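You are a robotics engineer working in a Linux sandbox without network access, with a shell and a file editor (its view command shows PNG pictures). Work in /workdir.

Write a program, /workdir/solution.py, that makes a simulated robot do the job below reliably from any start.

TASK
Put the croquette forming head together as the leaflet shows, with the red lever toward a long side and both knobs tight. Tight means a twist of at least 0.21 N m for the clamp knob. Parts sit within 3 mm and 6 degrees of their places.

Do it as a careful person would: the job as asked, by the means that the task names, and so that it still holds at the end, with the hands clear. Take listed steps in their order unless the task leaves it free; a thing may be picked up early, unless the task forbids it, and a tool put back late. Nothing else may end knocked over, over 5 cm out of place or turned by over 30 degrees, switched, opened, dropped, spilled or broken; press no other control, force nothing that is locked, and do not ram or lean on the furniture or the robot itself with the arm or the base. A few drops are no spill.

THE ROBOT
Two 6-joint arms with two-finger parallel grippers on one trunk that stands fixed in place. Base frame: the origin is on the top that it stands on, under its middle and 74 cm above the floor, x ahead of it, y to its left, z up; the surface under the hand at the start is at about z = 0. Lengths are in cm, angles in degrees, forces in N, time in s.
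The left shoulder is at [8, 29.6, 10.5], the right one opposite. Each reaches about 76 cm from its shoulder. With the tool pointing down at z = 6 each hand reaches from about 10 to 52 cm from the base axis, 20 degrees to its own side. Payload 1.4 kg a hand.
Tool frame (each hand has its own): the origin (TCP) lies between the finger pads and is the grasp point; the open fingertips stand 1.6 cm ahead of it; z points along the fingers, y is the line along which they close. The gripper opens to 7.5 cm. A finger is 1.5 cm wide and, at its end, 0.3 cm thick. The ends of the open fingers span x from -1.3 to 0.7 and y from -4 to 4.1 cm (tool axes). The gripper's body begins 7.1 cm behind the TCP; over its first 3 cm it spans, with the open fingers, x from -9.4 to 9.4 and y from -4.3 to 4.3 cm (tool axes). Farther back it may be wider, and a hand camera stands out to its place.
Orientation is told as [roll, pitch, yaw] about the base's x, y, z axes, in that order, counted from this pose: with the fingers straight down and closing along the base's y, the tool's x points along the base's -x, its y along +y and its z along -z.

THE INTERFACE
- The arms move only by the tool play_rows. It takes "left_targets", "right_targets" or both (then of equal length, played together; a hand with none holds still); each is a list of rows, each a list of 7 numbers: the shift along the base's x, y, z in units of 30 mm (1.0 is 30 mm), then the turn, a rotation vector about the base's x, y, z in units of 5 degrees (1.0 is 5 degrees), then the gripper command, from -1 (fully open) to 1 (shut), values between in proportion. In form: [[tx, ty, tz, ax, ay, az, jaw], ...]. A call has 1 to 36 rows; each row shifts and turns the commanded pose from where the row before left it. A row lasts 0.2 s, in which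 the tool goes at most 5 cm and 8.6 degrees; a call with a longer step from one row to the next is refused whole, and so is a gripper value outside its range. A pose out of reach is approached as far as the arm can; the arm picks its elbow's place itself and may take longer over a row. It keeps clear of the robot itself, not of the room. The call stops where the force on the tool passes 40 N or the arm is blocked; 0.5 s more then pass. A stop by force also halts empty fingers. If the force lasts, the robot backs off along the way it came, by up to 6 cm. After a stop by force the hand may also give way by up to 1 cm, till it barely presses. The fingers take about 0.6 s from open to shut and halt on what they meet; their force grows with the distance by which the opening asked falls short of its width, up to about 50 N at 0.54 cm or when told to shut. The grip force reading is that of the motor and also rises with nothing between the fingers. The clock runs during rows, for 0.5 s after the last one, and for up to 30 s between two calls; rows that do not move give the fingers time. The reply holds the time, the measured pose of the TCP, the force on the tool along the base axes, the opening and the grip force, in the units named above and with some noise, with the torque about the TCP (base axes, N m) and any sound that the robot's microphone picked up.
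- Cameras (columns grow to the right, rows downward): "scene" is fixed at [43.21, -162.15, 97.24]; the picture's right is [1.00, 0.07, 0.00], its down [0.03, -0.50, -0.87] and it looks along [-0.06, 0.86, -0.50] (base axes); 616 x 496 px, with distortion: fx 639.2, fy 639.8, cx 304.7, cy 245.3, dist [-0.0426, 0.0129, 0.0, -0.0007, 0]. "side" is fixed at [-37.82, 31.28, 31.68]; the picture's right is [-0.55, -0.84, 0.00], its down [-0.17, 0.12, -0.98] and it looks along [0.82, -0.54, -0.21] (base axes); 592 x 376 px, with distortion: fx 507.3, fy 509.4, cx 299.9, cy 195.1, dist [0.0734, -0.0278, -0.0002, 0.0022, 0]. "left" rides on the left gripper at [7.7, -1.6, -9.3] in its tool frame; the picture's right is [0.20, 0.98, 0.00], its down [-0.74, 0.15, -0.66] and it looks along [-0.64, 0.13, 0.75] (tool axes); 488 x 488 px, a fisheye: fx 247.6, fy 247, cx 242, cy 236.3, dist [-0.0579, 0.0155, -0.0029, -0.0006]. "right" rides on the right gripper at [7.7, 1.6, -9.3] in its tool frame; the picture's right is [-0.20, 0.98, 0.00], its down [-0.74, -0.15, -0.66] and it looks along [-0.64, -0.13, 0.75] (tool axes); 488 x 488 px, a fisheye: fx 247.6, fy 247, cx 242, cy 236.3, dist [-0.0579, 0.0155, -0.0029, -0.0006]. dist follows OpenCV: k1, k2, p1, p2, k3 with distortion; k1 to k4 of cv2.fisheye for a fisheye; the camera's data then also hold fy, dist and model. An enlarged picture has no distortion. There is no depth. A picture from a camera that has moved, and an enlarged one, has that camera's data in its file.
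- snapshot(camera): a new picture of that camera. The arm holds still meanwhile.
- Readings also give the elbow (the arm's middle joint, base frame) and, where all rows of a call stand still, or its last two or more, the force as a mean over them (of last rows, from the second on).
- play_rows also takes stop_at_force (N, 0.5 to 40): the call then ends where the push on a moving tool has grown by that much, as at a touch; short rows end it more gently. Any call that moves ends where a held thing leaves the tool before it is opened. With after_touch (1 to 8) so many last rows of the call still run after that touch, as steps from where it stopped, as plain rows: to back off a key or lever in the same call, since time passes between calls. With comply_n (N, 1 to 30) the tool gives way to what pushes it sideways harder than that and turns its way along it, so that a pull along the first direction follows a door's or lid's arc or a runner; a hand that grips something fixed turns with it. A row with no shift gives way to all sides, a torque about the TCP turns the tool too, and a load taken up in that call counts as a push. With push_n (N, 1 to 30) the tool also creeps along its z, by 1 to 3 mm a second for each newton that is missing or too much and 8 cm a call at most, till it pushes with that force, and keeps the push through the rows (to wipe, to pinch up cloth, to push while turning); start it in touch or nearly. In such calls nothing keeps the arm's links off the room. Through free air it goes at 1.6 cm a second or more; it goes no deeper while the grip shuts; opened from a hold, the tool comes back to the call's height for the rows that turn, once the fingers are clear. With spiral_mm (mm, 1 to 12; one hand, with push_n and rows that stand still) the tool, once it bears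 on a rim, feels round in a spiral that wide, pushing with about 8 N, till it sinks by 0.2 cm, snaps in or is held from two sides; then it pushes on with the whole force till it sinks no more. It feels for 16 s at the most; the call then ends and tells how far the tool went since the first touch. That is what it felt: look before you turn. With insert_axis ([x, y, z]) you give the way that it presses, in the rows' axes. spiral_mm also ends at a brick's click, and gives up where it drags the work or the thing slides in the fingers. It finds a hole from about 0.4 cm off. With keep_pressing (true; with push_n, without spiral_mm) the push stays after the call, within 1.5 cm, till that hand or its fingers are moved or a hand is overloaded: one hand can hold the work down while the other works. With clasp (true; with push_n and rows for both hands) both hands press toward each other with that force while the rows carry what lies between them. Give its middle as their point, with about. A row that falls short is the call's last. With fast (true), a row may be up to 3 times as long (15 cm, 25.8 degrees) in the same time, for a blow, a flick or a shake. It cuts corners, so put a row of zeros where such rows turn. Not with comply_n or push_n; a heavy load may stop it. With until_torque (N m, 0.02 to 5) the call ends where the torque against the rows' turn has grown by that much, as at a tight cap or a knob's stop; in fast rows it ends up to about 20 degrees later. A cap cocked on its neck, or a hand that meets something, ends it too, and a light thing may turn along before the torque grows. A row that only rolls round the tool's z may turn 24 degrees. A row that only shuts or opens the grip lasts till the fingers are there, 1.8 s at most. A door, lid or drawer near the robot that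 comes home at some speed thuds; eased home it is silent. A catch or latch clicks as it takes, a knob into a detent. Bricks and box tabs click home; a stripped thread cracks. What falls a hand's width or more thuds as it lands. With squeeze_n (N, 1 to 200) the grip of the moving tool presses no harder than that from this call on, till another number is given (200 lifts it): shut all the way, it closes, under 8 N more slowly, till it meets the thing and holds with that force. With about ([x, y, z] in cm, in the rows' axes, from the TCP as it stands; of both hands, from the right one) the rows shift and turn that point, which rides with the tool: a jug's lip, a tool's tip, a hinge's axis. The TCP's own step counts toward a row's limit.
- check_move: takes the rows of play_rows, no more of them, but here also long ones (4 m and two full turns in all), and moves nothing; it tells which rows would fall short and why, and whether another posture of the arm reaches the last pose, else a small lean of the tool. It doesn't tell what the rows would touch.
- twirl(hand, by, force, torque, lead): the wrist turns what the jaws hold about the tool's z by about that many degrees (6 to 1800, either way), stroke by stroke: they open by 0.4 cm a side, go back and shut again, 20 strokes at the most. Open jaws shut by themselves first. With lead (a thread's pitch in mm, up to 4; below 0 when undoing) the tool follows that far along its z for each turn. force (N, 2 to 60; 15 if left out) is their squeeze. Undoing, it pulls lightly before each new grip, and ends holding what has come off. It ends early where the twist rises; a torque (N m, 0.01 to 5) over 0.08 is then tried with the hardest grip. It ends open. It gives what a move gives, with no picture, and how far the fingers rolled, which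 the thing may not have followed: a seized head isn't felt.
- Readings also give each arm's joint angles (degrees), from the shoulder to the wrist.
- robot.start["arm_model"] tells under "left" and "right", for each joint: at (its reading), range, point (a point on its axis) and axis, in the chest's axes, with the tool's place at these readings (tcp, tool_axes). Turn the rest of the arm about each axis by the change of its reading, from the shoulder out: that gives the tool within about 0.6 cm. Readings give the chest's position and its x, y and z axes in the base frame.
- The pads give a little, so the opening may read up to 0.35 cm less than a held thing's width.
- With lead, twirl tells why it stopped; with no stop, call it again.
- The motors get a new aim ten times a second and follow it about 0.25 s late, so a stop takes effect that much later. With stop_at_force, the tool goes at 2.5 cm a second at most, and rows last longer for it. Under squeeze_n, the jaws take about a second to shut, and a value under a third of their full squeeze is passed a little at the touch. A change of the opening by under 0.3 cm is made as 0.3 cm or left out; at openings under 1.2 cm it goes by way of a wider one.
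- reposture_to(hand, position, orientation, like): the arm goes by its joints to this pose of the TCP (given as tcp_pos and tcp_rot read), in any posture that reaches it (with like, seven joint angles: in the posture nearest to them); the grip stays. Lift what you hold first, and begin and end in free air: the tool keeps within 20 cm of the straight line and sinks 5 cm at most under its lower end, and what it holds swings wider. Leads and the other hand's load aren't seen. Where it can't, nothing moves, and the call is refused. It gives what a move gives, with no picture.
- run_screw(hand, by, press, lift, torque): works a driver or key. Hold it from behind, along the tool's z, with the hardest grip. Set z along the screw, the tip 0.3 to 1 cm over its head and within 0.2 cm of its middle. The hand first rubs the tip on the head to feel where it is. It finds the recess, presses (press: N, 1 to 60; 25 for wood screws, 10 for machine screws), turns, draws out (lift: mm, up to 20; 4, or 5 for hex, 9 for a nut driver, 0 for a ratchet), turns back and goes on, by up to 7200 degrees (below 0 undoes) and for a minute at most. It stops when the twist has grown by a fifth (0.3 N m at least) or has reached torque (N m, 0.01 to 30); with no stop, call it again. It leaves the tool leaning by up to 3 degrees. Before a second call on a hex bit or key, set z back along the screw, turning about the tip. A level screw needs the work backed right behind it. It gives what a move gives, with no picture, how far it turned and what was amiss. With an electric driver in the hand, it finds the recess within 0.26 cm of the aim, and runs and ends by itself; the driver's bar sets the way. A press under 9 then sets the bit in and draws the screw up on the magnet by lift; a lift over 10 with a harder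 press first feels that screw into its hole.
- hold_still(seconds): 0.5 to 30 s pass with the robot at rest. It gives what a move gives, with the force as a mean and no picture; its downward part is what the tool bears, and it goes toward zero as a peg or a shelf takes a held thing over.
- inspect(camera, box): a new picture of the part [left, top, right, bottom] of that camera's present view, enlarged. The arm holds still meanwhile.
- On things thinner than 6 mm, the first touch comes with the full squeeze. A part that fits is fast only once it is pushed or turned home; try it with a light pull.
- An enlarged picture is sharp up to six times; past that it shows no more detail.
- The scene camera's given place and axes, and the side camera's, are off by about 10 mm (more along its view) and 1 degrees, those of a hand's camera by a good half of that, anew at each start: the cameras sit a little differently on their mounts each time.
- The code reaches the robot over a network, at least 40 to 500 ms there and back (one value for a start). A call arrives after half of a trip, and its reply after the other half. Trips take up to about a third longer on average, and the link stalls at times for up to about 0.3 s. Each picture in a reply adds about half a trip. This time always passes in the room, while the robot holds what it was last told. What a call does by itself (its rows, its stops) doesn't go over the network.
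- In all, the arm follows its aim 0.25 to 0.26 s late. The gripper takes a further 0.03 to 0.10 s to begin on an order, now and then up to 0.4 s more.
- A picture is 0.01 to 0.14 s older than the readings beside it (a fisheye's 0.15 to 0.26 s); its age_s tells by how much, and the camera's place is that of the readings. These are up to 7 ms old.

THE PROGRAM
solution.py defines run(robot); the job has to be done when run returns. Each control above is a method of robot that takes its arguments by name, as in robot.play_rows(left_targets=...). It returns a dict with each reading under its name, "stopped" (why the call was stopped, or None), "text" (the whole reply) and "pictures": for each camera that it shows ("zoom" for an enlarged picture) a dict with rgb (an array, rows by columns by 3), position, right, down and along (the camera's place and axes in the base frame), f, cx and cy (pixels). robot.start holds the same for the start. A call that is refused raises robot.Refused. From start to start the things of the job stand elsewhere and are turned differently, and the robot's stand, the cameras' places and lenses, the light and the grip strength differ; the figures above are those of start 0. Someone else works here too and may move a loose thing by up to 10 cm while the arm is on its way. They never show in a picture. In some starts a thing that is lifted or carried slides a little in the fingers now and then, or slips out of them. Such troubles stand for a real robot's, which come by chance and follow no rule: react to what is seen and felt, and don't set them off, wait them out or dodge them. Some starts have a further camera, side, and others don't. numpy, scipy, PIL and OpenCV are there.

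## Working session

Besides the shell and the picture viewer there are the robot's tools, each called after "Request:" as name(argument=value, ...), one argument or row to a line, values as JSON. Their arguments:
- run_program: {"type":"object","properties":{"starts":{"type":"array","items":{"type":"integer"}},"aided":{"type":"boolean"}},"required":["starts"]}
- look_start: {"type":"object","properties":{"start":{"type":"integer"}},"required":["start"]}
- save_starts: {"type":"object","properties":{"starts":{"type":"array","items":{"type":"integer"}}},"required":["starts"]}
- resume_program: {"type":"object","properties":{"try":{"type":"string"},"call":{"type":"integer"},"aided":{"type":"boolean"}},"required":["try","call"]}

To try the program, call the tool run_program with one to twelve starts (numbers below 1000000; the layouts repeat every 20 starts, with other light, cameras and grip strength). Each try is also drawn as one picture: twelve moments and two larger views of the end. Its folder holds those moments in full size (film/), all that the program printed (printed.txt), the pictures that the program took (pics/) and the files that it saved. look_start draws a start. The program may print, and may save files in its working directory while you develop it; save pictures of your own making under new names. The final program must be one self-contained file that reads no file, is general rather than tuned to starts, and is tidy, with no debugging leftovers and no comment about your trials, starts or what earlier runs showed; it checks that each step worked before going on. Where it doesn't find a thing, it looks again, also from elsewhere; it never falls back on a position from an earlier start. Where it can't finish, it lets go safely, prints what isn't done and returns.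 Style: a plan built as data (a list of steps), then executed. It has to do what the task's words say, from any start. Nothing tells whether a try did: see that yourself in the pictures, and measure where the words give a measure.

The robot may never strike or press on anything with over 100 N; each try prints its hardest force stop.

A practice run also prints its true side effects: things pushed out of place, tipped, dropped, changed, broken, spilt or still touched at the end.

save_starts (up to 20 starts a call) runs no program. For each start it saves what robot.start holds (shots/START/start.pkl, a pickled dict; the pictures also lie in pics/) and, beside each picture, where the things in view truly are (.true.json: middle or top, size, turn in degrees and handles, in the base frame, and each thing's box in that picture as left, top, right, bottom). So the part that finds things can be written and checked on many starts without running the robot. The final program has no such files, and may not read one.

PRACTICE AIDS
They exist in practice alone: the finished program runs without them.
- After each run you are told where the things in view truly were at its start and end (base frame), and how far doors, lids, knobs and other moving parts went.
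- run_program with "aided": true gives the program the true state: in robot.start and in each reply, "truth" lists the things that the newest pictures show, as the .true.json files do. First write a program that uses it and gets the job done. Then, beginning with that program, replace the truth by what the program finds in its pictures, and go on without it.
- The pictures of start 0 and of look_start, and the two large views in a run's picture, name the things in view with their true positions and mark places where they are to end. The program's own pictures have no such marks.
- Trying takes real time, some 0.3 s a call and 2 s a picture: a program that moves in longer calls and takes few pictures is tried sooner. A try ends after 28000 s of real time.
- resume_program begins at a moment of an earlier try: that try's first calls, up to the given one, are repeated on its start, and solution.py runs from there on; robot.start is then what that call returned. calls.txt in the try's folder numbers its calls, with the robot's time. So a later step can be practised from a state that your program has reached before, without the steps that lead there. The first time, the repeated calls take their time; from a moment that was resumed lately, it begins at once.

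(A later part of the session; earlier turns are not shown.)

```bash
cd /workdir; cat src/grasp.py src/bench.py
```

```text
# ---------------------------------------------------------------- choosing grasps

# ways: where the fingertips go and how the hand is turned (part frame); twins: turns that leave the part alike;
# rise: how far above its grasp the hand is clear of the part; leans: how the fingers may lean against the part's axis;
# safe_lean: beyond it the fingers tend to ride off the part; askew: by how many degrees it may tilt as it is put down.
LEANS = (0, 7, 14, 20, 26, 32, 38, 42, 45, 47, 49, 51, -12, -24)
Grip = namedtuple("Grip", "ways width twins rise leans safe_lean askew", defaults=[LEANS, 180, 0])
ALL_ROUND = range(0, 360, 5)
GRIPS = {
    "jaw": Grip([((PEG[0], PEG[1], 1.6), yaw) for yaw in range(0, 360, 15)], 1.2, [0], 2.3),
    "ring": Grip([((*polar(3.47, a), 0.03), a + side) for a in range(-45, 226, 15) for side in (90, -90)],
                 4.2, [0], 1.6, safe_lean=20),
    "bridge": Grip([((0, 0, 0.12), 0)], 5.5, [0, 180], 1.8),
    "sleeve": Grip([((0, 0, 1.7), 0)], 1.8, ALL_ROUND, 2.4),
    "knob": Grip([((0, 0, 0.6), 0), ((0, 0, 1.15), 0)], 2.9, ALL_ROUND, 2.2),
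    "nozzle": Grip([((0, 0, 1.8), 0)], 4.0, ALL_ROUND, 2.5),
    "tube": Grip([((0, 0, 3.3), 0)], 2.4, ALL_ROUND, 2.1),
}
# Good for moving a part nearer, but not firm enough for fitting it.
SPARE_GRIPS = {"ring": [Grip([((0, -LEVER, 1.0), yaw) for yaw in range(0, 360, 15)], 1.8, [0], 3.2)]}
# For parts that have fallen over; a hand that leans by RIGHTING_LEAN against one clears the table before and after.
RIGHTING_LEAN, LAID_ASKEW = -43, 20
SIDE_LEANS = (-90, 90, -70, 110, -60, 60, 57, 55, 125, 135, -46, RIGHTING_LEAN, -41, -131, -135)
SIDE_HEIGHTS = {"sleeve": [2.0], "knob": [0.95, 0.35], "nozzle": [1.8], "tube": [3.2, 2.95]}
SIDE_GRIPS = {
    kind: Grip([((0, 0, z), 180) for z in heights], GRIPS[kind].width, range(0, 360, 15), 3.0, SIDE_LEANS, askew=6)
    for kind, heights in SIDE_HEIGHTS.items()
}
GRIP_POINT = np.array([-0.1, 0.0, FINGER_TIP])
STEEPEST_FITTING = 26
PICK_GAP, RELEASE_GAP = 1.7, 0.8
BAD_GRASP = np.array([0.2, 0.2, 0.2, 0.8])
ROLLS = (0, 14, -14, 22, -22)
EASY_GRASP, DETOUR_COST = 3.0, 1.5
Grasp = namedtuple("Grasp", "cost part grip hand target")
NO_GRASP = Grasp(np.inf, None, None, None, None)


def hand_on(way, lean):
    """The tool's pose in the part's frame."""
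    point, yaw = way
    slope = np.sin(np.radians(lean))
    return tool_pose(np.add(point, (*polar(0.5 * slope, yaw), 0.45 * abs(slope))), yaw, lean) @ pose(p=-GRIP_POINT)


def awkwardness(arm, relief, T, opening, rise, sway=0.0):
    """A cost for having the hand at T and up to rise above it; infinite where it cannot be."""
    top = T if arm.margin(T) <= 1.5 else arm.above(T, rise, sway)
    margin = min(arm.margin(T), arm.margin(top))
    if margin <= 1.5:
        return np.inf
    points = hand_points(round(opening, 1))
    points = apply(T, points) + (0.15 - 0.09 * (np.linalg.norm(points, axis=1) - 3.5).clip(0))[:, None] * UP
    if relief.clearance(points, 0.25) < 0:
        return np.inf
    tight = sum(cost for room, cost in ((0.5, 1.0), (1.0, 0.5), (1.75, 0.25)) if relief.clearance(points, room) < 0)
    strain = 0.08 * max(0, 12 - margin) + 0.15 * max(arm.stretch(T), arm.stretch(top) - 4)
    return tight + strain + 0.3 * arm.joints(T)[5] ** 2 + 3 * abs(T[2, 1])


def screened(arm, relief, T, part):
    """The share of the part that other things hide from the camera when the hand is at T."""
    points = part.shape.points
    P = np.linspace(apply(part.T, points[::len(points) // 16]), apply(T, arm.mount[:3, 3]), 25)[1:].reshape(-1, 3)
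    return (P[:, 2] < relief.under(P, 0.0)).reshape(24, -1).any(0).mean()


def crowding(bench, part, T):
    """A cost for how near the part, if put at T, would come to those that still lie about."""
    here = apply(T, part.shape.points[::10])[:, None, :2]
    gaps = [np.linalg.norm(here - other.points()[::10, :2], axis=2).min()
            for other in bench.parts if other.seat is None and other is not part]
    return sum(np.interp(room, (1.0, 2.5, 5.0), (6.0, 1.0, 0.0)) for room in gaps)


def has_failed(bench, T):
    return any(np.allclose(T, bad, rtol=0, atol=BAD_GRASP) for bad in bench.bad_grasps)


def pick_cost(arm, bench, relief, part, grip, T):
    if has_failed(bench, T):
        return np.inf
    cost = awkwardness(arm, relief, T, grip.width + PICK_GAP, grip.rise, 0.5)
    return cost + 4 * screened(arm, relief, raised(T, grip.rise), part) ** 2 if cost < np.inf else cost


def rolled(hand, roll):
    """The hand tipped sideways about its fingertips."""
    tips = pose(p=apply(hand, GRIP_POINT))
    return tips @ pose(turn(np.radians(roll) * unit(cross(hand[:3, 1], UP)))) @ inv(tips) @ hand


def best_grasp(arm, bench, parts, grip, targets, rise, steepest=180, roll=0):
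    """The easiest way to take one of the parts to one of the target poses."""
    best, reliefs = NO_GRASP, [bench.relief(part) for part in parts]
    there = reliefs[0] if len(parts) == 1 else bench.relief()
    crowded = np.array([crowding(bench, parts[0], T) for T in targets], float)
    tilt = 90 * (1 - round(parts[0].T[2, 2]))
    for lean, way in product(grip.leans, grip.ways):
        slant = 0.03 * abs(abs(lean) - tilt) + 5 * (abs(lean) > grip.safe_lean)
        if slant >= best.cost or abs(lean) > steepest:
            continue
        turned, puts = ([flat(0, 0, twin) @ hand_on(way, lean - less) for twin in grip.twins]
                        for less in (0, np.sign(lean) * grip.askew))
        cost, part, G = min(((slant + pick_cost(arm, bench, relief, part, grip, part.T @ rolled(G, roll)), part, G)
                             for part, relief in zip(parts, reliefs) for G in turned), key=lambda pick: pick[0])
        for (target, extra), put in product(zip(targets, crowded - crowded.min(initial=np.inf)), puts):
            if cost + extra < best.cost:
                total = cost + extra + awkwardness(arm, there, target @ put, grip.width + RELEASE_GAP, rise)
                if total < best.cost:
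                    best = Grasp(total, part, grip, rolled(G, roll), target @ put @ inv(G))
    return best


def nearer_grasp(arm, bench, parts):
    """A way to move one of the parts to a free spot; the hand tips sideways only if it must."""
    best, kind = NO_GRASP, parts[0].kind
    for roll, grip, part in product(ROLLS, [GRIPS[kind], *SPARE_GRIPS.get(kind, [])], parts):
        if best.cost > EASY_GRASP:
            grasp = best_grasp(arm, bench, [part], grip, free_spots(arm, bench, part), grip.rise, roll=roll)
            best = min(best, grasp, key=lambda g: g.cost)
    return best


def righting_grasp(arm, bench, part):
    """A way to stand a fallen part up, or else to lay it where that can be done."""
    grip, relief, lying = SIDE_GRIPS[part.kind], bench.relief(part), free_spots(arm, bench, part, LYING[part.kind])
    hand = hand_on(grip.ways[0], RIGHTING_LEAN)
    handy = [T for T in lying if awkwardness(arm, relief, T @ hand, grip.width + PICK_GAP, grip.rise) < 1.0]
    grasp = best_grasp(arm, bench, [part], grip, free_spots(arm, bench, part), grip.rise)
    if grasp.cost < 2 * EASY_GRASP:
        return grasp
    for spots, askew in product((handy, lying), (grip.askew, LAID_ASKEW)):
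        grasp = best_grasp(arm, bench, [part], grip._replace(askew=askew), spots, grip.rise)
        if grasp is not NO_GRASP:
            break
    return grasp


def choose_grasp(arm, bench, parts, targets, rise):
    """The grasp to go on with, and whether it takes a part to a target or only to a better place."""
    standing = [part for part in parts if not has_fallen(part.T)]
    if not standing:
        return righting_grasp(arm, bench, parts[0]), False
    direct = best_grasp(arm, bench, standing, GRIPS[parts[0].kind], targets, rise, STEEPEST_FITTING)
    detour = nearer_grasp(arm, bench, standing) if direct.cost > EASY_GRASP else NO_GRASP
    return (detour, False) if detour.cost + DETOUR_COST < direct.cost else (direct, True)


def free_spots(arm, bench, part, tilt=0):
    """Poses on empty table amid the places where parts have lain; roomy ones within easy reach, if there are any."""
    relief, spots = bench.relief(part), []
    known = cv2.convexHull(np.vstack(bench.used).astype(np.float32))
    headings = (0, 110, 180, 250) if tilt else range(0, PERIODS.get(part.kind, 45), 45)
    for room, radii, step in ((2.5, (28, 34, 40), 8), (1.25, range(22, 48, 3), 6)):
        for radius, azimuth, heading in product(radii, range(-20, 80, step), headings):
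            x, y = arm.chain.base[:2] + polar(radius, azimuth)
            T = resting(part.kind, x, y, heading + (azimuth if tilt else 0), tilt)
            empty = relief.under(apply(T, part.shape.points[::6]), room).max() < 0.05
            if empty and cv2.pointPolygonTest(known, (x, y), True) > 3:
                spots.append(T)
        if len(spots) > 3:
            break
    return spots


def propped(part, T, hold, askew):
    """A held part's pose T on the table, tipped up by so many degrees to make room for the hand."""
    middle, axis = pose(p=apply(T, middle_of(part.kind))), unit(cross(UP, (T @ inv(hold))[:3, 2]))
    T = middle @ pose(turn(np.radians(askew) * axis)) @ inv(middle) @ T
    return raised(T, -(part.shape.points @ T[2, :3]).min() - T[2, 3])


def place_to_lay(arm, bench, part, grip, hold):
    """Where a held part is best put down; a flat one may be let go at a slant from which it falls right side up."""
    relief, best, least = bench.relief(part), None, np.inf
    for tilt, askew in product(tilts_of(part.kind), (0, 15, 30, 40, 48, 56)):
        handicap = 4 * (tilt > 0) + askew * (0.06 if part.kind in PERIODS else 0.4)
        for spot in free_spots(arm, bench, part, tilt) if handicap < least else []:
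            extra = handicap + crowding(bench, part, spot)
            for twin in grip.twins if extra < least else []:
                T = propped(part, spot @ flat(0, 0, twin), hold, askew)
                cost = extra + awkwardness(arm, relief, T @ inv(hold), grip.width + RELEASE_GAP, 2.0)
                if cost < least:
                    best, least = T, cost
    if best is None:
        raise Trouble(f"there is no room to put the {part.kind} down")
    return best


STROKE_STEP, KNOB_OPENING = 10, 4.6


def best_stroke(arm, bench, knob):
    """Poses of the hand about the knob's foot, in clockwise order, for the longest stroke that the arm can make."""
    foot, relief, best = pose(p=knob.T[:3, 3]), bench.relief(knob), []
    azimuth, _ = arm.polar(knob.middle())

    def feasible(hand):
        return np.isfinite(awkwardness(arm, relief, raised(foot @ hand, -0.8), KNOB_OPENING, 1.5))

    for lean in (0, 7, 14, 20, 26, 32):
        hands = [hand_on(((0, 0, 0.7), azimuth + a), lean) for a in range(90, -91, -STROKE_STEP)]
        longest = max((list(span) for possible, span in groupby(hands, feasible) if possible), key=len, default=[])
        if len(longest) > len(best) + 2:
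            best = longest
    if len(best) < 5:
        raise Trouble("the hand cannot turn the knob")
    return best


# ---------------------------------------------------------------- the map of the table

COUNTS = {"plate": 1, "ring": 1, "bridge": 1, "jaw": 6, "nozzle": 1, "knob": 2, "tube": 1, "sleeve": 2}
TALLEST_PART = 4.5
Evidence = namedtuple("Evidence", "weight share T")


class Part:
    """A thing on the table; once it is fitted, seat is its place in the plate's frame."""

    def __init__(self, kind, T):
        self.kind, self.shape, self.T, self.seat = kind, SHAPES[kind], T, None

    def middle(self):
        return apply(self.T, middle_of(self.kind))

    def points(self):
        return apply(self.T, self.shape.points)


def is_free(relief, kind, T):
    """Whether next to nothing else stands where the part would."""
    inner = middle_of(kind) + 0.8 * (SHAPES[kind].points[::8] - middle_of(kind))
    return np.mean(relief.under(apply(T, inner), 0.0) > 0.1) < 0.1


def same_place(kind, A, B):
    near = np.linalg.norm(apply(A, middle_of(kind)) - apply(B, middle_of(kind))) < 0.8 and A[:3, 2] @ B[:3, 2] > 0.98
    return near and (kind not in PERIODS or abs(wrap(yaw_of(A) - yaw_of(B), PERIODS[kind])) < 10)


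class Bench:
    """What stands where; used holds points at which there is known to be table."""

    def __init__(self, base):
        self.fixtures, self.parts = [(stands_shape(base), np.eye(4))], []
        self.used, self.struck, self.bad_grasps = [], [], []

    @property
    def plate(self):
        return self.of("plate")[0]

    def of(self, kind):
        return [p for p in self.parts if p.kind == kind]

    def loose(self, kind):
        return [p for p in self.of(kind) if p.seat is None]

    def fitted(self):
        return [p for p in self.parts if p.seat is not None and p.kind != "plate"]

    def missing(self):
        return [kind for kind, count in COUNTS.items() if len(self.of(kind)) < count]

    def bodies(self, *without):
        return self.fixtures + [(p.shape, p.T) for p in self.parts if p not in without]

    def relief(self, *without):
        return Relief(self.bodies(*without))

    def skyline(self, carried=None):
        """What the hand has to pass over: the known things, and any part that could stand anywhere."""
        return Relief(self.bodies(carried)[1:], TALLEST_PART if self.parts else STUD_TOP - 1.5)

    def add(self, kind, T):
        part = Part(kind, T)
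        part.seat = np.eye(4) if kind == "plate" else None
        self.parts.append(part)
        self.used.append(part.points()[::10, :2])
        return part

    def forget(self, part):
        self.parts = [p for p in self.parts if p is not part]
        self.struck.append(part)

    def strikes(self, kind, T):
        """How often such a part has been struck off the map at that place."""
        return sum(p.kind == kind and same_place(kind, p.T, T) for p in self.struck)

    def put_plate(self, T):
        for part in self.parts:
            if part.seat is not None:
                part.T = laid_flat("plate", T) @ part.seat

    def sight_assembly(self, view, without=None):
        """The plate's frame as the picture shows it, going by the plate and all that is fitted to it."""
        fixed = [self.plate] + [p for p in self.fitted() if p is not without]
        fit = seek(view, [(p.shape, p.seat) for p in fixed], self.plate.T, CALIBRATED, self.bodies(*fixed))
        if fit.share < 0.4:
            raise Trouble("the base plate is not where it was")
        self.put_plate(fit.X)
        return fit.X

    def sight_guides(self, view, kind):
        """The plate's frame, going in the end only by the parts of one kind, which are to guide the next."""
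        frame, eye = self.sight_assembly(view), inv(view.T)
        guides = [p for p in self.of(kind) if p.seat is not None]
        others = [(p.shape, eye @ (p.T if p.seat is None else frame @ p.seat)) for p in self.parts if p not in guides]
        spread = [0.1, 0.1, 0.02, 0.001, 0.001, 0.01]
        return view.T @ fit_edges(view, [(p.shape, p.seat) for p in guides], eye @ frame, spread, others, reach=8).X

    def evidence(self, views, kind, T, *without):
        """How much the pictures show of the place T, how well they agree that such a part is there, and its pose."""
        votes, bodies, enough = [], self.bodies(*without), min(450, 0.3 * len(SHAPES[kind].points))
        for view in views:
            distance = np.linalg.norm(apply(T, middle_of(kind)) - view.T[:3, 3])
            if distance < 42:
                fit = fit_part(view, kind, T, others=bodies, reach=max(6, 200 / distance))
                votes.append((min(1.0, (25 / distance) ** 2) * min(1.0, fit.count / enough) ** 2, fit))
        weight = sum(w for w, _ in votes)
        if weight == 0:
            return Evidence(0.0, 0.0, T)
        best = max(votes, key=lambda v: v[0] * v[1].share)[1]
        return Evidence(weight, sum(w * fit.share for w, fit in votes) / weight, laid_flat(kind, best.X))

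    def review(self, views):
        """Strike those loose parts off the map that the pictures show to be gone; tells whether there were any."""
        looked = [(p, self.evidence(views, p.kind, p.T, p)) for p in self.parts if p.seat is None]
        gone = [part for part, seen in looked if seen.weight > 0.7 and seen.share < 0.33]
        for part in gone:
            self.forget(part)
        return bool(gone)

    def detect(self, views, least, fallen_too):
        """Add those of the missing parts that the pictures show with at least so much support."""
        guesses = {kind: [] for kind in self.missing()}
        for overhead in map(Overhead, views if guesses else []):
            for kind in guesses:
                for tilt in tilts_of(kind) if fallen_too else [0]:
                    guesses[kind] += overhead.matches(kind, 10 if 0 < tilt < 180 else COUNTS[kind] + 4, tilt)
        for kind in guesses:
            relief, candidates = self.relief(), []
            for _, T in sorted(guesses[kind], key=lambda m: -m[0]):
                if is_free(relief, kind, T) and not any(same_place(kind, T, U) for _, U in candidates):
                    seen = self.evidence(views, kind, T)
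                    candidates.append((seen.share * seen.weight / (seen.weight + 0.2), seen.T))
            for support, T in sorted(candidates, key=lambda c: 0.1 * self.strikes(kind, c[1]) - c[0]):
                if support > least and kind in self.missing() and is_free(self.relief(), kind, T):
                    self.add(kind, T)
```

```bash
cd /workdir; cat src/debug.py src/drop.py; for s in 34 35 38 42; do echo == $s; ls runs/035_start$s | head -20; wc -l runs/035_start$s/log.txt; done
```

```text
# ================= development layer (not part of the final program)
import pickle as _pk, time as _time, traceback as _tb, os as _os
np.set_printoptions(precision=2, suppress=True, linewidth=220)
_LOG = open('log.txt', 'w'); _T0 = _time.time(); _VIEWS = []; _FITS = []; _DEG = np.array([1, 1, 1, 57.3, 57.3, 57.3]); _ST = {'n': 0, 'job': None, 'truth': []}
tilt_of = lambda T: np.degrees(np.arccos(min(1.0, abs(T[2, 2]))))
def note(*a):
    print('%4d %4.0f' % (_ST['n'], _time.time() - _T0), *a, file=_LOG, flush=True)
class _Robot:
    def __init__(s, r): s.r = r; s.start = r.start; s.Refused = r.Refused; s.calls = []; s.C = read_pose(r.start, 'right'); s.chain = Chain(r.start, 'right') if 'arm_model' in r.start else Chain(_pk.load(open(RESUME, 'rb'))['start'], 'right')
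    def __getattr__(s, n):
        def f(**k):
            r = getattr(s.r, n)(**k); _ST['n'] += 1
            for row in k.get('right_targets', ()):
                s.C = pose(turn(np.radians(5 * np.array(row[3:6]))) @ s.C[:3, :3], s.C[:3, 3] + 3 * np.array(row[:3]))
            if r.get('stopped') or 'out of reach' in r.get('text', ''): s.C = read_pose(r, 'right')
            r['cmd'] = np.degrees(s.chain.inverse(s.C))
            s.calls.append((n, {a: b for a, b in k.items() if 'targets' not in a}, {a: b for a, b in r.items() if a not in ('pictures', 'text')}))
            odd = [l for l in r.get('text', '').split('\n') if l.strip() and not l.startswith(('t:', 'left_', 'right_', 'chest', 'right joints allow', 'left joints allow'))]
            if odd and n not in ('inspect', 'snapshot'): note('TEXT', [l[:400] for l in odd])
            if _ST['n'] >= STOP_AT: raise KeyError('stop')
            if r.get('stopped'): note('STOPPED', r['stopped'][:90], r.get('right_tcp_pos'), 'w', r.get('right_grip_width'))
            if np.linalg.norm(r.get('right_force', 0)) > 15: note('FORCE', r['right_force'])
            return r
        return f
_look = Arm.look
def _look2(s, box=None):
    v = _look(s, box); v.id = len(_VIEWS)
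    _VIEWS.append({k: x for k, x in v.__dict__.items() if k not in ('rgb', 'image', 'field', 'hidden')} | {'n': _ST['n'], 'mount': s.mount}); return v
Arm.look = _look2
_NAME = {id(s): k for k, s in SHAPES.items()}
_fit_edges = fit_edges
def fit_edges(view, bodies, X, spread, others=(), reach=10, prior=None, rivals=None):
    f = _fit_edges(view, bodies, X, spread, others, reach, prior, rivals)
    if _ST.get('rec') and hasattr(view, 'id'):
        nm = lambda B: [(_NAME.get(id(s)), b) for s, b in B if id(s) in _NAME]
        _FITS.append((view.id, nm(bodies), f.X, nm(others), f.share, X if prior is None else prior, spread))
        note('   fit v%d %s share %.2f n %d' % (view.id, _NAME.get(id(bodies[0][0])), f.share, f.count), gap(X if prior is None else prior, f.X) * _DEG)
    return f
def _wrap(cls, name, after=None, before=None):
    old = getattr(cls, name)
    def f(s, *a, **k):
        if before: before(s, *a, **k)
        r = old(s, *a, **k)
        if after: after(s, r, *a, **k)
        return r
    setattr(cls, name, f)
def _base(A, B): return np.r_[B[:3, 3] - A[:3, 3], np.degrees(turn_of(B[:3, :3] @ A[:3, :3].T))]
_F = lambda arm: np.array(arm.reply.get('right_force'))
def _quiet(cls, name):
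    old = getattr(cls, name)
    def f(*a, **k):
        was = _ST.get('rec'); _ST['rec'] = False
        try: return old(*a, **k)
        finally: _ST['rec'] = was
    setattr(cls, name, f)
for _c, _n in ((Bench, 'detect'), (Bench, 'review'), (Scout, 'survey'), (Scout, 'find_plate_again')): _quiet(_c, _n)
_wrap(Arm, 'settle', lambda s, r, T, *a: note('   settle', _base(T, s.tool()), _F(s), 'q', np.degrees(s.chain.inverse(s.read())).round(), 'cmd-q', (s.reply['cmd'] - np.degrees(s.chain.inverse(s.read()))).round(1)))
_wrap(Arm, 'calibrate', lambda s, r, S, F, P: note('calibrate', len(S), len(F), np.degrees(s.offsets), gap(s.given_mount, s.mount) * _DEG, 'rms', np.array([gap(s.chain.forward(q + s.offsets) @ s.mount, r @ inv(f.X)) for q, f in S]).std(0) * _DEG))
_wrap(Arm, 'lower', lambda s, r, T: note('   lower', _base(T, s.tool()), _F(s)))
_wrap(Arm, 'touch_down', lambda s, r, m: note('   touched', s.tool()[:3, 3], s.goal()[:3, 3], _F(s)))
_wrap(Hand, 'pick', lambda s, r, g, w: note('  picked w %.2f' % s.arm.opening(), 'hold vs plan', gap(inv(g.hand), s.hold) * _DEG), lambda s, g, w: note('  pick', g.part.kind, 'cost %.1f' % g.cost, 'az/r', np.array(s.arm.polar(g.part.middle())), 'q', np.degrees(s.arm.joints(g.part.T @ g.hand)).round(), 'lean %.0f' % tilt_of(g.hand)))
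_wrap(Hand, 'slid_hold', lambda s, r, *a: note('  SLID?', gap(s.hold, r) * _DEG))
_wrap(Hand, 'set_down', None, lambda s, T: note('  SETDOWN', s.part.kind, _describe(s.part.kind, T)))
_wrap(Fitter, 'level', lambda s, r, T: note('  level', gap(T, s.arm.tool() @ s.hand.hold) * _DEG, _F(s.arm)))
_wrap(Fitter, 'insert', None, lambda s, T: note('  insert'))
_wrap(Fitter, 'check_seat', None, lambda s, *a: note('  check'))
_wrap(Screwer, 'sight_knob', lambda s, r, *a: note('  KNOB height %.2f' % r, 'plate', s.bench.plate.T[:2, 3], round(yaw_of(s.bench.plate.T), 1)))
_wrap(Screwer, 'run_down', lambda s, r, *a: note('  RUN %.2f' % r, 'w', s.arm.opening()))
_wrap(Screwer, 'tighten', lambda s, r, f, st, idle: note('  TIGHTEN', r, 'idle %.2f' % idle, np.array([c[2]['right_ft_torque'][2] for c in _ST['robot'].calls[_ST['t0']:]])), lambda s, *a: _ST.update(t0=len(_ST['robot'].calls)))
_wrap(Bench, 'forget', None, lambda s, p: note('  FORGET', p.kind, p.middle()))
_wrap(Bench, 'add', lambda s, p, *a: note('  part', p.kind, p.middle()[:2], round(yaw_of(p.T)), round(p.T[2, 2], 1)))
_wrap(Scout, 'search', lambda s, r, p: note('SEARCHED', s.bench.missing()), lambda s, p: note('SEARCH', p))
_wrap(Scout, 'survey', lambda s, r: note('SURVEYED', s.bench.missing()))
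_wrap(Scout, 'find_plate_again', lambda s, r: note('REPLATE', gap(_ST['pl'], s.bench.plate.T) * _DEG), lambda s: _ST.update(pl=s.bench.plate.T))
def _describe(kind, T): return '%s up %s tilt %.0f minz %.2f' % (apply(T, middle_of(kind)).round(1), T[:3, 2].round(2), np.degrees(np.arccos(T[2, 2].clip(-1, 1))), apply(T, SHAPES[kind].points)[:, 2].min())
_find_askew = find_askew
def find_askew(views, bench, kind, centre):
    was, _ST['rec'], out, ev = _ST.get('rec'), False, [], Bench.evidence
    def ev2(s, views, kind, T, *w):
        e = ev(s, views, kind, T, *w); out.append((round(e.share, 2), round(e.weight, 1), len(out), _describe(kind, T))); return e
    Bench.evidence = ev2; a = _ST['jobb'].arm
    _pk.dump(dict(parts=[(p.kind, p.T, p.seat) for p in bench.parts], leaflet=bench.fixtures[1][1], used=bench.used, kind=kind, c=centre, ids=[v.id for v in views], arm=dict(offsets=a.offsets, mount=a.mount)), open('case%d.pkl' % _ST['n'], 'wb'))
    try: T = _find_askew(views, bench, kind, centre)
    finally: _ST['rec'], Bench.evidence = was, ev
    note('ASKEW', kind, 'near', centre, len(views), 'views ->', T is not None and _describe(kind, T))
    for o in sorted(out, reverse=True)[:3]: note('     cand', *o)
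    return T
_wrap(Rescuer, 'close_on', lambda s, r, g: note('  SNATCHED w %.2f' % s.arm.opening(), _describe(g.part.kind, g.part.T), gap(g.part.T @ g.hand, s.arm.tool()) * _DEG, _F(s.arm)), lambda s, g: note('  SNATCH cost %.1f width' % g.cost, g.grip.width, 'z', (g.part.T @ g.hand)[:3, 2], 'y', (g.part.T @ g.hand)[:3, 1], 'q', np.degrees(s.arm.joints(g.part.T @ g.hand)).round()))
_wrap(Fitter, 'check_jaws', None, lambda s: note('JAWCHECK'))
def _stock(job, step, troubled):
    _ST['jobb'] = job
    if job.bench.parts and not troubled: _save(job, PLAN.index(step))
    note('STEP', PLAN.index(step), step.name, 'AGAIN' * troubled)
_wrap(Job, 'take_stock', None, _stock)
_misalignment = misalignment
def misalignment(kind, miss):
    r = _misalignment(kind, miss); note('  MISS %.3f' % r, miss * _DEG); return r
_print = print
def print(*a, **k):
    if 'file' not in k: note('TROUBLE', *a)
    _print(*a, **k)
def _save(job, k):
    a, b = job.arm, job.bench
    _pk.dump(dict(offsets=a.offsets, mount=a.mount, given=a.given_mount, aim=a.aim, asked=a.asked, parts=[(p.kind, p.T, p.seat) for p in b.parts], done={n: b.parts.index(p) for n, p in job.done.items() if p in b.parts}, leaflet=b.fixtures[1][1], used=b.used, n=_ST['n'], start={k: x for k, x in _ST['start'].items() if k != 'pictures'} | {'pictures': {'right': _ST['start']['pictures']['right']}}), open('state%d.pkl' % k, 'wb'))
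def _restore(robot, fn):
    d = _pk.load(open(fn, 'rb')); robot.start = _ST['start'] = d['start']; job = Job(robot); a, b = job.arm, job.bench
    a.offsets, a.mount, a.aim, a.asked = d['offsets'], d['mount'], d['aim'], d['asked']
    for kind, T, seat in d['parts']: b.add(kind, T).seat = seat
    job.done = {n: b.parts[i] for n, i in d['done'].items()}
    b.fixtures.append((SHAPES['leaflet'], d['leaflet'])); b.used = d['used']; _ST['n'] = d['n']
    a.reply = robot.hold_still(seconds=0.5)
    return job
RESUME = None; SKIP = (); STOP_AT = 10**9
_run = run
def run(robot):
    robot = _ST['robot'] = _Robot(robot); _ST['start'] = robot.start; _ST['rec'] = True
    PLAN[:] = [s for k, s in enumerate(PLAN) if k not in SKIP]
    try:
        if RESUME:
            job = _restore(robot, RESUME); job.work(); job.withdraw(); print([s.name for s in job.pending()])
        else: _run(robot)
    except Exception as e:
        note('FAILED', repr(e), _tb.format_exc()[-900:]); print('FAILED', repr(e))
    print('calls', _ST['n'], 'time', round(_time.time() - _T0), 'cpu', round(_time.process_time()), 'MB', __import__('resource').getrusage(0).ru_maxrss // 1000)
    _pk.dump((_VIEWS, _FITS, robot.calls), open('dbg.pkl', 'wb'))

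# dev hook: open the jaws in mid-carry
_DROP = {'armed': False, 'steps': None}
_pj = Arm.play_joints
def _pj2(s, path, **k):
    if _DROP['armed'] and len(path) > 6:
        _DROP['armed'] = False; rng = _DROP['rng']; hand = _ST['job'].hand
        n = max(1, int(len(path) * rng.uniform(*DROP_SPAN[hand.part.kind])))
        _pj(s, path[:n], **k)
        if rng.uniform() < DROP_TIP.get(hand.part.kind, 0):
            T = raised(s.goal(), 2.0); T = pose(turn(np.radians(rng.choice([-1, 1]) * rng.uniform(35, 55)) * about_z(s.polar(T[:3, 3])[0])[:, 0]) @ T[:3, :3], T[:3, 3])
            if s.margin(T) > 2: s.move(T, 2.0); path, n = [s.joints(T)] * 6, 1
        s.asked = s.opening() + 1.5
        _pj(s, (path + path[-1:] * 5)[n:n + 4], **k)
        note('DROPPED', hand.part.kind, 'at', s.tool()[:3, 3], 'plate', _ST['job'].bench.plate.T[:2, 3])
        s.asked = 0.0
        _pj(s, (path + path[-1:] * 5)[n + 3:n + 4], **k)
        raise Halted('dropped')
    _pj(s, path, **k)
Arm.play_joints = _pj2
def _stock2(job, step, troubled):
    _ST['job'], _ST['step'] = job, step
    if _DROP['steps'] is None:
        _DROP['rng'] = np.random.default_rng(int(abs(_ST['start']['right_tcp_pos'][0] * 1000 + _ST['start']['right_force'][0] * 77 + _ST['start']['left_force'][1] * 1300)))
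        _DROP['steps'] = dict(DROPS)
_wrap(Job, 'take_stock', None, _stock2)
def _arm_drop(fitter, step, seat):
    key = next((k for k in _DROP['steps'] if step.name.startswith(k)), None)
    if key and _DROP['steps'][key] > 0:
        _DROP['steps'][key] -= 1; _DROP['armed'] = True
_wrap(Fitter, 'enter', None, _arm_drop)
== 34
calls.txt
case315.pkl
dbg.pkl
film
film.png
log.txt
pics
printed.txt
solution.py
state1.pkl
state2.pkl
state3.pkl
state4.pkl
466 runs/035_start34/log.txt
== 35
calls.txt
case213.pkl
case392.pkl
case446.pkl
case498.pkl
case552.pkl
case606.pkl
case658.pkl
case712.pkl
case766.pkl
dbg.pkl
film
film.png
log.txt
pics
printed.txt
solution.py
state1.pkl
state2.pkl
state3.pkl
354 runs/035_start35/log.txt
== 38
calls.txt
case146.pkl
case198.pkl
case248.pkl
case300.pkl
case352.pkl
case402.pkl
case454.pkl
case506.pkl
dbg.pkl
film
film.png
log.txt
pics
printed.txt
solution.py
state1.pkl
152 runs/035_start38/log.txt
== 42
calls.txt
case1050.pkl
case1066.pkl
case359.pkl
case375.pkl
case434.pkl
case450.pkl
case536.pkl
case552.pkl
case638.pkl
case654.pkl
case742.pkl
case758.pkl
case844.pkl
case860.pkl
case946.pkl
case962.pkl
dbg.pkl
film
film.png
448 runs/035_start42/log.txt
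```

```bash
cd /workdir; for s in 34 35; do echo == $s; grep -vE "   fit|settle|MISS|level|lower|  insert|  check" runs/035_start$s/log.txt | cut -c1-200 | tail -n +22 | head -120; done
```

```text
== 34
  75  297 STEP 1 jaw 2 on its pin 
  75  302   pick jaw cost 0.4 az/r [76.53 22.83] q [ 68.   2. 125.  56.  87.  37.] lean 0
  87  327   picked w 1.06 hold vs plan [-0.04  0.01  0.12  0.1   0.03 -0.39]
  89  331 DROPPED jaw at [15.46 -6.8  10.76] plate [ 42.52 -14.73]
  90  332 TROUBLE jaw 2 on its pin: dropped
  90  332 STEP 1 jaw 2 on its pin AGAIN
  91  333   FORGET jaw [14.95 -6.77  7.69]
  96  344 REPLATE [ 0.15  0.03  0.    0.    0.   -0.07]
  96  344 SEARCH [15.48 -6.79 10.77]
 102  360   part jaw [11.43 -7.49] -152 1.0
 102  360 SEARCHED []
 102  360 JAWCHECK
 104  367   pick jaw cost 0.4 az/r [76.42 23.15] q [ 68.   3. 124.  56.  87.  38.] lean 0
 115  391   picked w 1.06 hold vs plan [ 0.03 -0.03  0.06  0.08  0.12  0.28]
 126  419 STEP 2 jaw 3 on its pin 
 126  421   pick jaw cost 0.8 az/r [28.12 13.61] q [ 47. -26. 146.  63.  87. -64.] lean 0
 138  445   picked w 1.06 hold vs plan [-0.02  0.01 -0.01 -0.23  0.03  0.45]
 151  489 STEP 3 jaw 4 on its pin 
 151  490   pick jaw cost 0.9 az/r [44.63 52.36] q [45. 51. 53. 59. 88.  1.] lean 20
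 165  520   picked w 1.06 hold vs plan [ 0.01  0.02 -0.08  0.48  0.01  0.03]
 168  528 DROPPED jaw at [45.26 -5.05 13.39] plate [ 42.44 -14.78]
 169  529 TROUBLE jaw 4 on its pin: dropped
 169  529 STEP 3 jaw 4 on its pin AGAIN
 170  530   FORGET jaw [44.59 -2.94 10.79]
 175  542 REPLATE [ 0.14 -0.02  0.    0.    0.   -0.02]
 175  542 SEARCH [45.26 -5.01 13.41]
 209  627   part jaw [46.04 -5.81] 14 1.0
 209  627 SEARCHED []
 209  627 JAWCHECK
 213  641   pick jaw cost 0.8 az/r [31.13 46.79] q [ 33.  50.  55.  73.  84. -28.] lean 7
 216  647   FORGET jaw [46.04 -5.81  0.  ]
 216  647 TROUBLE jaw 4 on its pin: the jaw is not where it was
 216  647 STEP 3 jaw 4 on its pin AGAIN
 221  657 REPLATE [ 0.06 -0.05  0.    0.    0.   -0.11]
 221  657 SEARCH [45.24 -6.39  9.08]
 253  730   part jaw [46.24 -5.69] 17 1.0
 253  730 SEARCHED []
 253  730 JAWCHECK
 257  742   pick jaw cost 0.9 az/r [31.13 47.02] q [ 33.  51.  53.  73.  84. -30.] lean 7
 260  748   FORGET jaw [46.24 -5.69  0.  ]
 260  748 TROUBLE jaw 4 on its pin: the jaw is not where it was
 260  748 STEP 3 jaw 4 on its pin AGAIN
 265  758 REPLATE [ 0.05 -0.08  0.    0.    0.    0.01]
 265  758 SEARCH [45.43 -6.35  9.19]
 299  852   part jaw [45.97 -6.08] 16 1.0
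 299  852 SEARCHED []
 299  852   FORGET jaw [45.97 -6.08  0.  ]
 315  910 ASKEW jaw near [45.97 -6.08  0.  ] 8 views -> [45.6 -6.2  0.9] up [0.33 0.25 0.91] tilt 25 minz 0.04
 315  910      cand 0.76 7.9 11 [45.6 -6.2  0.9] up [0.33 0.25 0.91] tilt 25 minz 0.04
 315  910      cand 0.75 7.9 0 [45.6 -6.2  0.9] up [0.33 0.25 0.91] tilt 24 minz 0.04
 315  910      cand 0.62 7.6 19 [45.9 -6.   0.2] up [0.13 0.14 0.98] tilt 11 minz -0.21
 315  910   part jaw [45.59 -6.16] 14 0.9
 315  910   FORGET jaw [45.59 -6.16  0.94]
 315  910 TROUBLE jaw 4 on its pin: the hand cannot get at the jaw
 315  910 STEP 3 jaw 4 on its pin AGAIN
 319  931 REPLATE [0.06 0.07 0.   0.   0.   0.07]
 319  931 SEARCH [42.79 -8.08 15.06]
 353 1019   part jaw [45.85 -5.96] 14 1.0
 353 1019 SEARCHED []
 353 1019 JAWCHECK
 357 1035   pick jaw cost 0.8 az/r [31.09 46.55] q [ 33.  49.  56.  72.  84. -27.] lean 7
 360 1041   FORGET jaw [45.85 -5.96  0.  ]
 360 1041 TROUBLE jaw 4 on its pin: the jaw is not where it was
 360 1041 STEP 3 jaw 4 on its pin AGAIN
 365 1050 REPLATE [ 0.08 -0.06  0.    0.    0.   -0.18]
 365 1050 SEARCH [44.98 -6.56  9.15]
 397 1129   part jaw [46.25 -5.75] 17 1.0
 397 1129 SEARCHED []
 397 1129 JAWCHECK
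 401 1146   pick jaw cost 0.8 az/r [55.79 49.09] q [ 56.  49.  57.  66.  79. -35.] lean 14
 406 1155   FORGET jaw [33.48 10.61  0.47]
 406 1155 TROUBLE jaw 4 on its pin: the jaw is not where it was
 406 1155 STEP 3 jaw 4 on its pin AGAIN
 411 1165 REPLATE [ 0.07 -0.1   0.    0.    0.   -0.04]
 411 1165 SEARCH [32.97  9.82  6.32]
 417 1177   part jaw [25.65 11.91] 22 1.0
 417 1177 SEARCHED []
 417 1177 JAWCHECK
 421 1185   pick jaw cost 0.6 az/r [64.87 46.29] q [ 66.  49.  56.  72.  85. -17.] lean 7
 432 1205   picked w 1.06 hold vs plan [ 0.    0.07 -0.06  0.73 -0.1  -0.23]
 441 1236 STEP 4 jaw 5 on its pin 
 441 1237   pick jaw cost 0.9 az/r [31.05 47.  ] q [ 33.  50.  54.  73.  84. -30.] lean 7
 445 1244   FORGET jaw [46.25 -5.75  0.  ]
 445 1244 TROUBLE jaw 5 on its pin: the jaw is not where it was
 445 1244 STEP 4 jaw 5 on its pin AGAIN
 450 1254 REPLATE [ 0.12  0.08  0.    0.    0.   -0.18]
 450 1254 SEARCH [45.45 -6.35  8.69]
 484 1326   part jaw [46.31 -5.85] 14 1.0
 484 1326 SEARCHED []
 484 1326 JAWCHECK
 489 1337   pick jaw cost 0.9 az/r [30.92 47.  ] q [ 33.  51.  53.  73.  84. -28.] lean 7
 492 1342   FORGET jaw [46.31 -5.85  0.  ]
 492 1342 TROUBLE jaw 5 on its pin: the jaw is not where it was
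 492 1342 STEP 4 jaw 5 on its pin AGAIN
 497 1351 REPLATE [ 0.08 -0.1   0.    0.    0.   -0.16]
 497 1351 SEARCH [45.5  -6.27  9.  ]
 529 1421   part jaw [46.28 -5.72] 17 1.0
 529 1421 SEARCHED []
 529 1421 JAWCHECK
 534 1433   pick jaw cost 0.9 az/r [31.07 47.05] q [ 33.  51.  53.  73.  84. -31.] lean 7
 537 1439   FORGET jaw [46.28 -5.72  0.  ]
 537 1439 TROUBLE jaw 5 on its pin: the jaw is not where it was
 537 1439 STEP 4 jaw 5 on its pin AGAIN
 542 1448 REPLATE [ 0.1  -0.08  0.    0.    0.    0.02]
 542 1448 SEARCH [45.48 -6.24  8.92]
 576 1524   part jaw [45.9 -6.1] 16 1.0
 576 1524 SEARCHED []
 576 1524 JAWCHECK
 581 1538   pick jaw cost 0.9 az/r [30.92 46.52] q [ 33.  49.  56.  72.  84. -29.] lean 7
 584 1545   FORGET jaw [45.9 -6.1  0. ]
 584 1545 TROUBLE jaw 5 on its pin: the jaw is not where it was
 584 1545 STEP 4 jaw 5 on its pin AGAIN
 589 1554 REPLATE [ 0.12  0.03  0.    0.    0.   -0.02]
 589 1554 SEARCH [45.04 -6.6   8.83]
 623 1634   part jaw [46.06 -5.8 ] 14 1.0
 623 1634 SEARCHED []
 623 1634 JAWCHECK
 628 1648   pick jaw cost 0.9 az/r [31.13 46.81] q [ 33.  50.  55.  73.  84. -28.] lean 7
 631 1654   FORGET jaw [46.06 -5.8   0.  ]
 631 1654 TROUBLE jaw 5 on its pin: the jaw is not where it was
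== 35
  75  316 STEP 1 jaw 2 on its pin 
  75  318   pick jaw cost 0.4 az/r [-33.49  23.08] q [-37.   5. 121.  52.  89.  20.] lean 0
  87  343   picked w 1.06 hold vs plan [ 0.01 -0.03  0.1  -0.49 -0.39 -0.04]
  89  348 DROPPED jaw at [ 36.05 -35.18  10.66] plate [ 43.24 -24.63]
  90  348 TROUBLE jaw 2 on its pin: dropped
  90  348 STEP 1 jaw 2 on its pin AGAIN
  91  349   FORGET jaw [ 35.53 -35.25   7.64]
  96  358 REPLATE [ 0.12 -0.14  0.    0.    0.   -0.02]
  96  358 SEARCH [ 36.08 -35.25  10.73]
 102  370   part jaw [ 26.65 -42.19] -178 1.0
 102  370 SEARCHED []
 102  370 JAWCHECK
 104  378   pick jaw cost 0.4 az/r [-30.55  23.96] q [-34.   7. 119.  53.  89.  21.] lean 0
 115  396   picked w 1.06 hold vs plan [-0.01  0.    0.07 -0.25 -0.34 -0.23]
 124  419 STEP 2 jaw 3 on its pin 
 124  420   pick jaw cost 0.3 az/r [73.47 29.57] q [ 77.  17. 107.  55.  89. -19.] lean 0
 136  443   picked w 1.06 hold vs plan [-0.03 -0.05  0.12  0.13 -0.06  0.05]
 145  469 STEP 3 jaw 4 on its pin 
 145  469   pick jaw cost 0.6 az/r [17.94 19.7 ] q [  8.  -7. 133.  53.  89.  54.] lean 0
 157  492   picked w 1.06 hold vs plan [-0.04 -0.01  0.17  0.15  0.01 -0.27]
 160  498 TEXT ['heard: thud']
 160  498 DROPPED jaw at [ 25.41 -23.62  12.38] plate [ 43.16 -24.68]
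 161  499 TROUBLE jaw 4 on its pin: dropped
 161  499 STEP 3 jaw 4 on its pin AGAIN
 162  500   FORGET jaw [ 25.44 -25.53   9.96]
 167  509 REPLATE [ 0.09 -0.15  0.    0.    0.    0.17]
 167  509 SEARCH [ 25.41 -23.63  12.39]
 201  589 SEARCHED ['jaw']
 213  636 ASKEW jaw near [ 25.44 -25.53   9.96] 6 views -> [ 28.4 -34.6   2.5] up [ 0.12  0.58 -0.8 ] tilt 144 minz 0.05
 213  636      cand 0.78 5.4 9 [ 28.4 -34.6   2.5] up [ 0.12  0.58 -0.8 ] tilt 144 minz 0.05
 213  636      cand 0.78 5.4 3 [ 28.4 -34.6   2.5] up [ 0.12  0.58 -0.8 ] tilt 144 minz 0.05
 213  636      cand 0.56 5.7 18 [ 27.8 -33.4   2.6] up [-0.18 -0.58  0.8 ] tilt 37 minz 0.79
 213  636   part jaw [ 28.42 -34.61] 58 -0.8
 213  637   SNATCH cost 5.0 width 1.4 z [ 0.19 -0.81 -0.56] y [ 0.12  0.58 -0.8 ] q [ 28.  14. 127.  58. 142.  38.]
 224  662   SNATCHED w 1.34 [ 28.7 -34.5   2.6] up [ 0.08  0.58 -0.81] tilt 144 minz 0.18 [-0.04 -0.1   0.05 -0.44  0.01 -0.04] [-0.1  1.7 -0.1]
 227  667   SETDOWN jaw [ 30.7 -16.9   1.7] up [-0.    0.74  0.67] tilt 48 minz 0.00
 236  692    touched [ 30.52 -18.34   4.54] [ 30.45 -18.6    4.18] [-0.3  0.2  1.5]
 239  697 SEARCH [ 30.74 -16.86   0.  ]
 246  711 SEARCHED []
 246  711 JAWCHECK
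 250  730   pick jaw cost 1.2 az/r [28. 28.] q [ 33.  11. 114.  53.  89. -45.] lean 0
 261  750   picked w 1.06 hold vs plan [ 0.05 -0.04  0.1  -0.03 -0.01  0.57]
 272  785 STEP 4 jaw 5 on its pin 
 272  787   pick jaw cost 1.2 az/r [39.53 42.01] q [ 43.  44.  65.  70.  89. -46.] lean 0
 284  810   picked w 1.06 hold vs plan [ 0.04  0.04  0.13 -0.02 -0.79  0.8 ]
 295  852 STEP 5 jaw 6 on its pin 
 295  853   pick jaw cost 1.4 az/r [34.58  9.31] q [  3.  -7. 142.  65.  79.  19.] lean 24
 308  876   picked w 1.06 hold vs plan [-0.02  0.09 -0.    0.2   0.21 -0.18]
 308  876   SETDOWN jaw [ 33.5 -10.    0. ] up [-0. -0.  1.] tilt 0 minz 0.02
 316  898    touched [33.99 -9.8   3.65] [33.99 -9.75  3.34] [ 0.  -0.5  0.9]
 318  901   pick jaw cost 0.9 az/r [36. 34.] q [ 38.  19. 103.  54.  82. -69.] lean 7
 332  926   picked w 1.06 hold vs plan [-0.02 -0.02  0.02  0.34  0.14  0.24]
 335  933 DROPPED jaw at [ 34.28 -10.79  12.61] plate [ 43.14 -24.64]
 336  934 TROUBLE jaw 6 on its pin: dropped
 336  934 STEP 5 jaw 6 on its pin AGAIN
 337  935   FORGET jaw [ 35.01 -12.36   9.81]
 342  946 REPLATE [-0.11 -0.13  0.    0.    0.   -0.6 ]
 342  946 SEARCH [ 34.26 -10.78  12.61]
 376 1024 SEARCHED ['jaw']
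 392 1080 ASKEW jaw near [ 35.01 -12.36   9.81] 8 views -> [ 37.7 -15.6   2.6] up [ 0.15 -0.05 -0.99] tilt 171 minz -0.42
 392 1080      cand 0.74 7.9 7 [ 37.7 -15.6   2.6] up [ 0.15 -0.05 -0.99] tilt 171 minz -0.42
 392 1080      cand 0.74 7.9 4 [ 37.7 -15.6   2.6] up [ 0.15 -0.05 -0.99] tilt 171 minz -0.43
 392 1080      cand 0.74 7.9 1 [ 37.7 -15.6   2.6] up [ 0.15 -0.05 -0.99] tilt 171 minz -0.42
 392 1080   part jaw [ 37.71 -15.65] -109 -1.0
 392 1080   FORGET jaw [ 37.71 -15.65   2.65]
 392 1080 TROUBLE jaw 6 on its pin: the hand cannot get at the jaw
 392 1080 STEP 5 jaw 6 on its pin AGAIN
 396 1097 REPLATE [-0.11  0.03  0.    0.    0.    0.33]
 396 1097 SEARCH [ 31.88 -14.29  15.14]
 430 1163 SEARCHED ['jaw']
 446 1216 ASKEW jaw near [ 37.71 -15.65   2.65] 8 views -> [ 37.6 -15.7   2.9] up [ 0.12  0.   -0.99] tilt 173 minz -0.15
 446 1216      cand 0.79 8.0 13 [ 37.6 -15.7   2.9] up [ 0.12 -0.   -0.99] tilt 173 minz -0.14
 446 1216      cand 0.79 8.0 6 [ 37.6 -15.7   2.9] up [ 0.12  0.   -0.99] tilt 173 minz -0.14
 446 1216      cand 0.79 8.0 3 [ 37.6 -15.7   2.9] up [ 0.12  0.   -0.99] tilt 173 minz -0.15
 446 1216   part jaw [ 37.57 -15.66] -70 -1.0
 446 1216   FORGET jaw [ 37.57 -15.66   2.88]
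 446 1216 TROUBLE jaw 6 on its pin: the hand cannot get at the jaw
 446 1216 STEP 5 jaw 6 on its pin AGAIN
 450 1232 REPLATE [ 0.08  0.    0.    0.    0.   -0.36]
 450 1232 SEARCH [ 34.51 -17.27  15.26]
 482 1292 SEARCHED ['jaw']
 498 1335 ASKEW jaw near [ 37.57 -15.66   2.88] 8 views -> [ 37.6 -15.7   2.8] up [ 0.14 -0.01 -0.99] tilt 172 minz -0.21
 498 1335      cand 0.78 8.0 11 [ 37.6 -15.7   2.8] up [ 0.14 -0.01 -0.99] tilt 172 minz -0.21
 498 1335      cand 0.78 8.0 4 [ 37.6 -15.7   2.8] up [ 0.14 -0.01 -0.99] tilt 172 minz -0.21
 498 1335      cand 0.78 8.0 2 [ 37.6 -15.7   2.8] up [ 0.14 -0.   -0.99] tilt 172 minz -0.21
 498 1335   part jaw [ 37.57 -15.68] -75 -1.0
 498 1335   FORGET jaw [ 37.57 -15.68   2.83]
 498 1335 TROUBLE jaw 6 on its pin: the hand cannot get at the jaw
 498 1335 STEP 5 jaw 6 on its pin AGAIN
 502 1346 REPLATE [ 0.02 -0.    0.    0.    0.    0.11]
 502 1346 SEARCH [ 34.3  -17.32  15.29]
 536 1407 SEARCHED ['jaw']
 552 1455 ASKEW jaw near [ 37.57 -15.68   2.83] 8 views -> [ 37.5 -15.7   3. ] up [ 0.05 -0.01 -1.  ] tilt 177 minz 0.02
 552 1455      cand 0.78 8.0 12 [ 37.5 -15.7   3. ] up [ 0.05 -0.01 -1.  ] tilt 177 minz 0.02
 552 1455      cand 0.78 8.0 8 [ 37.6 -15.6   2.8] up [ 0.17  0.   -0.99] tilt 170 minz -0.23
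 552 1455      cand 0.78 8.0 3 [ 37.5 -15.7   3. ] up [ 0.05 -0.01 -1.  ] tilt 177 minz 0.02
 552 1455   part jaw [ 37.48 -15.71] -93 -1.0
 552 1456   FORGET jaw [ 37.48 -15.71   3.04]
 552 1456 TROUBLE jaw 6 on its pin: the hand cannot get at the jaw
 552 1456 STEP 5 jaw 6 on its pin AGAIN
 556 1472 REPLATE [-0.08  0.03  0.    0.    0.    0.38]
 556 1472 SEARCH [ 34.27 -17.32  15.25]
 590 1544 SEARCHED ['jaw']
 606 1601 ASKEW jaw near [ 37.48 -15.71   3.04] 8 views -> [ 37.5 -15.7   2.8] up [ 0.13  0.   -0.99] tilt 173 minz -0.20
 606 1601      cand 0.78 8.0 3 [ 37.5 -15.7   2.8] up [ 0.13  0.   -0.99] tilt 173 minz -0.20
 606 1601      cand 0.78 8.0 2 [ 37.5 -15.7   2.8] up [ 0.12  0.   -0.99] tilt 173 minz -0.19
 606 1601      cand 0.78 8.0 0 [ 37.5 -15.7   2.8] up [ 0.12 -0.   -0.99] tilt 173 minz -0.19
 606 1601   part jaw [ 37.54 -15.66] -69 -1.0
 606 1601   FORGET jaw [ 37.54 -15.66   2.83]
 606 1601 TROUBLE jaw 6 on its pin: the hand cannot get at the jaw
 606 1601 STEP 5 jaw 6 on its pin AGAIN
 610 1617 REPLATE [ 0.05 -0.02  0.    0.    0.   -0.43]
 610 1617 SEARCH [ 34.25 -17.4   15.37]
 642 1674 SEARCHED ['jaw']
 658 1724 ASKEW jaw near [ 37.54 -15.66   2.83] 8 views -> [ 37.6 -15.7   2.8] up [ 0.12 -0.   -0.99] tilt 173 minz -0.19
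 658 1724      cand 0.79 8.0 3 [ 37.6 -15.7   2.8] up [ 0.12 -0.   -0.99] tilt 173 minz -0.19
 658 1724      cand 0.79 8.0 2 [ 37.6 -15.7   2.8] up [ 0.12 -0.   -0.99] tilt 173 minz -0.20
 658 1724      cand 0.79 8.0 1 [ 37.6 -15.7   2.8] up [ 0.12 -0.   -0.99] tilt 173 minz -0.19
 658 1724   part jaw [ 37.58 -15.67] -74 -1.0
 658 1725   FORGET jaw [ 37.58 -15.67   2.84]
```

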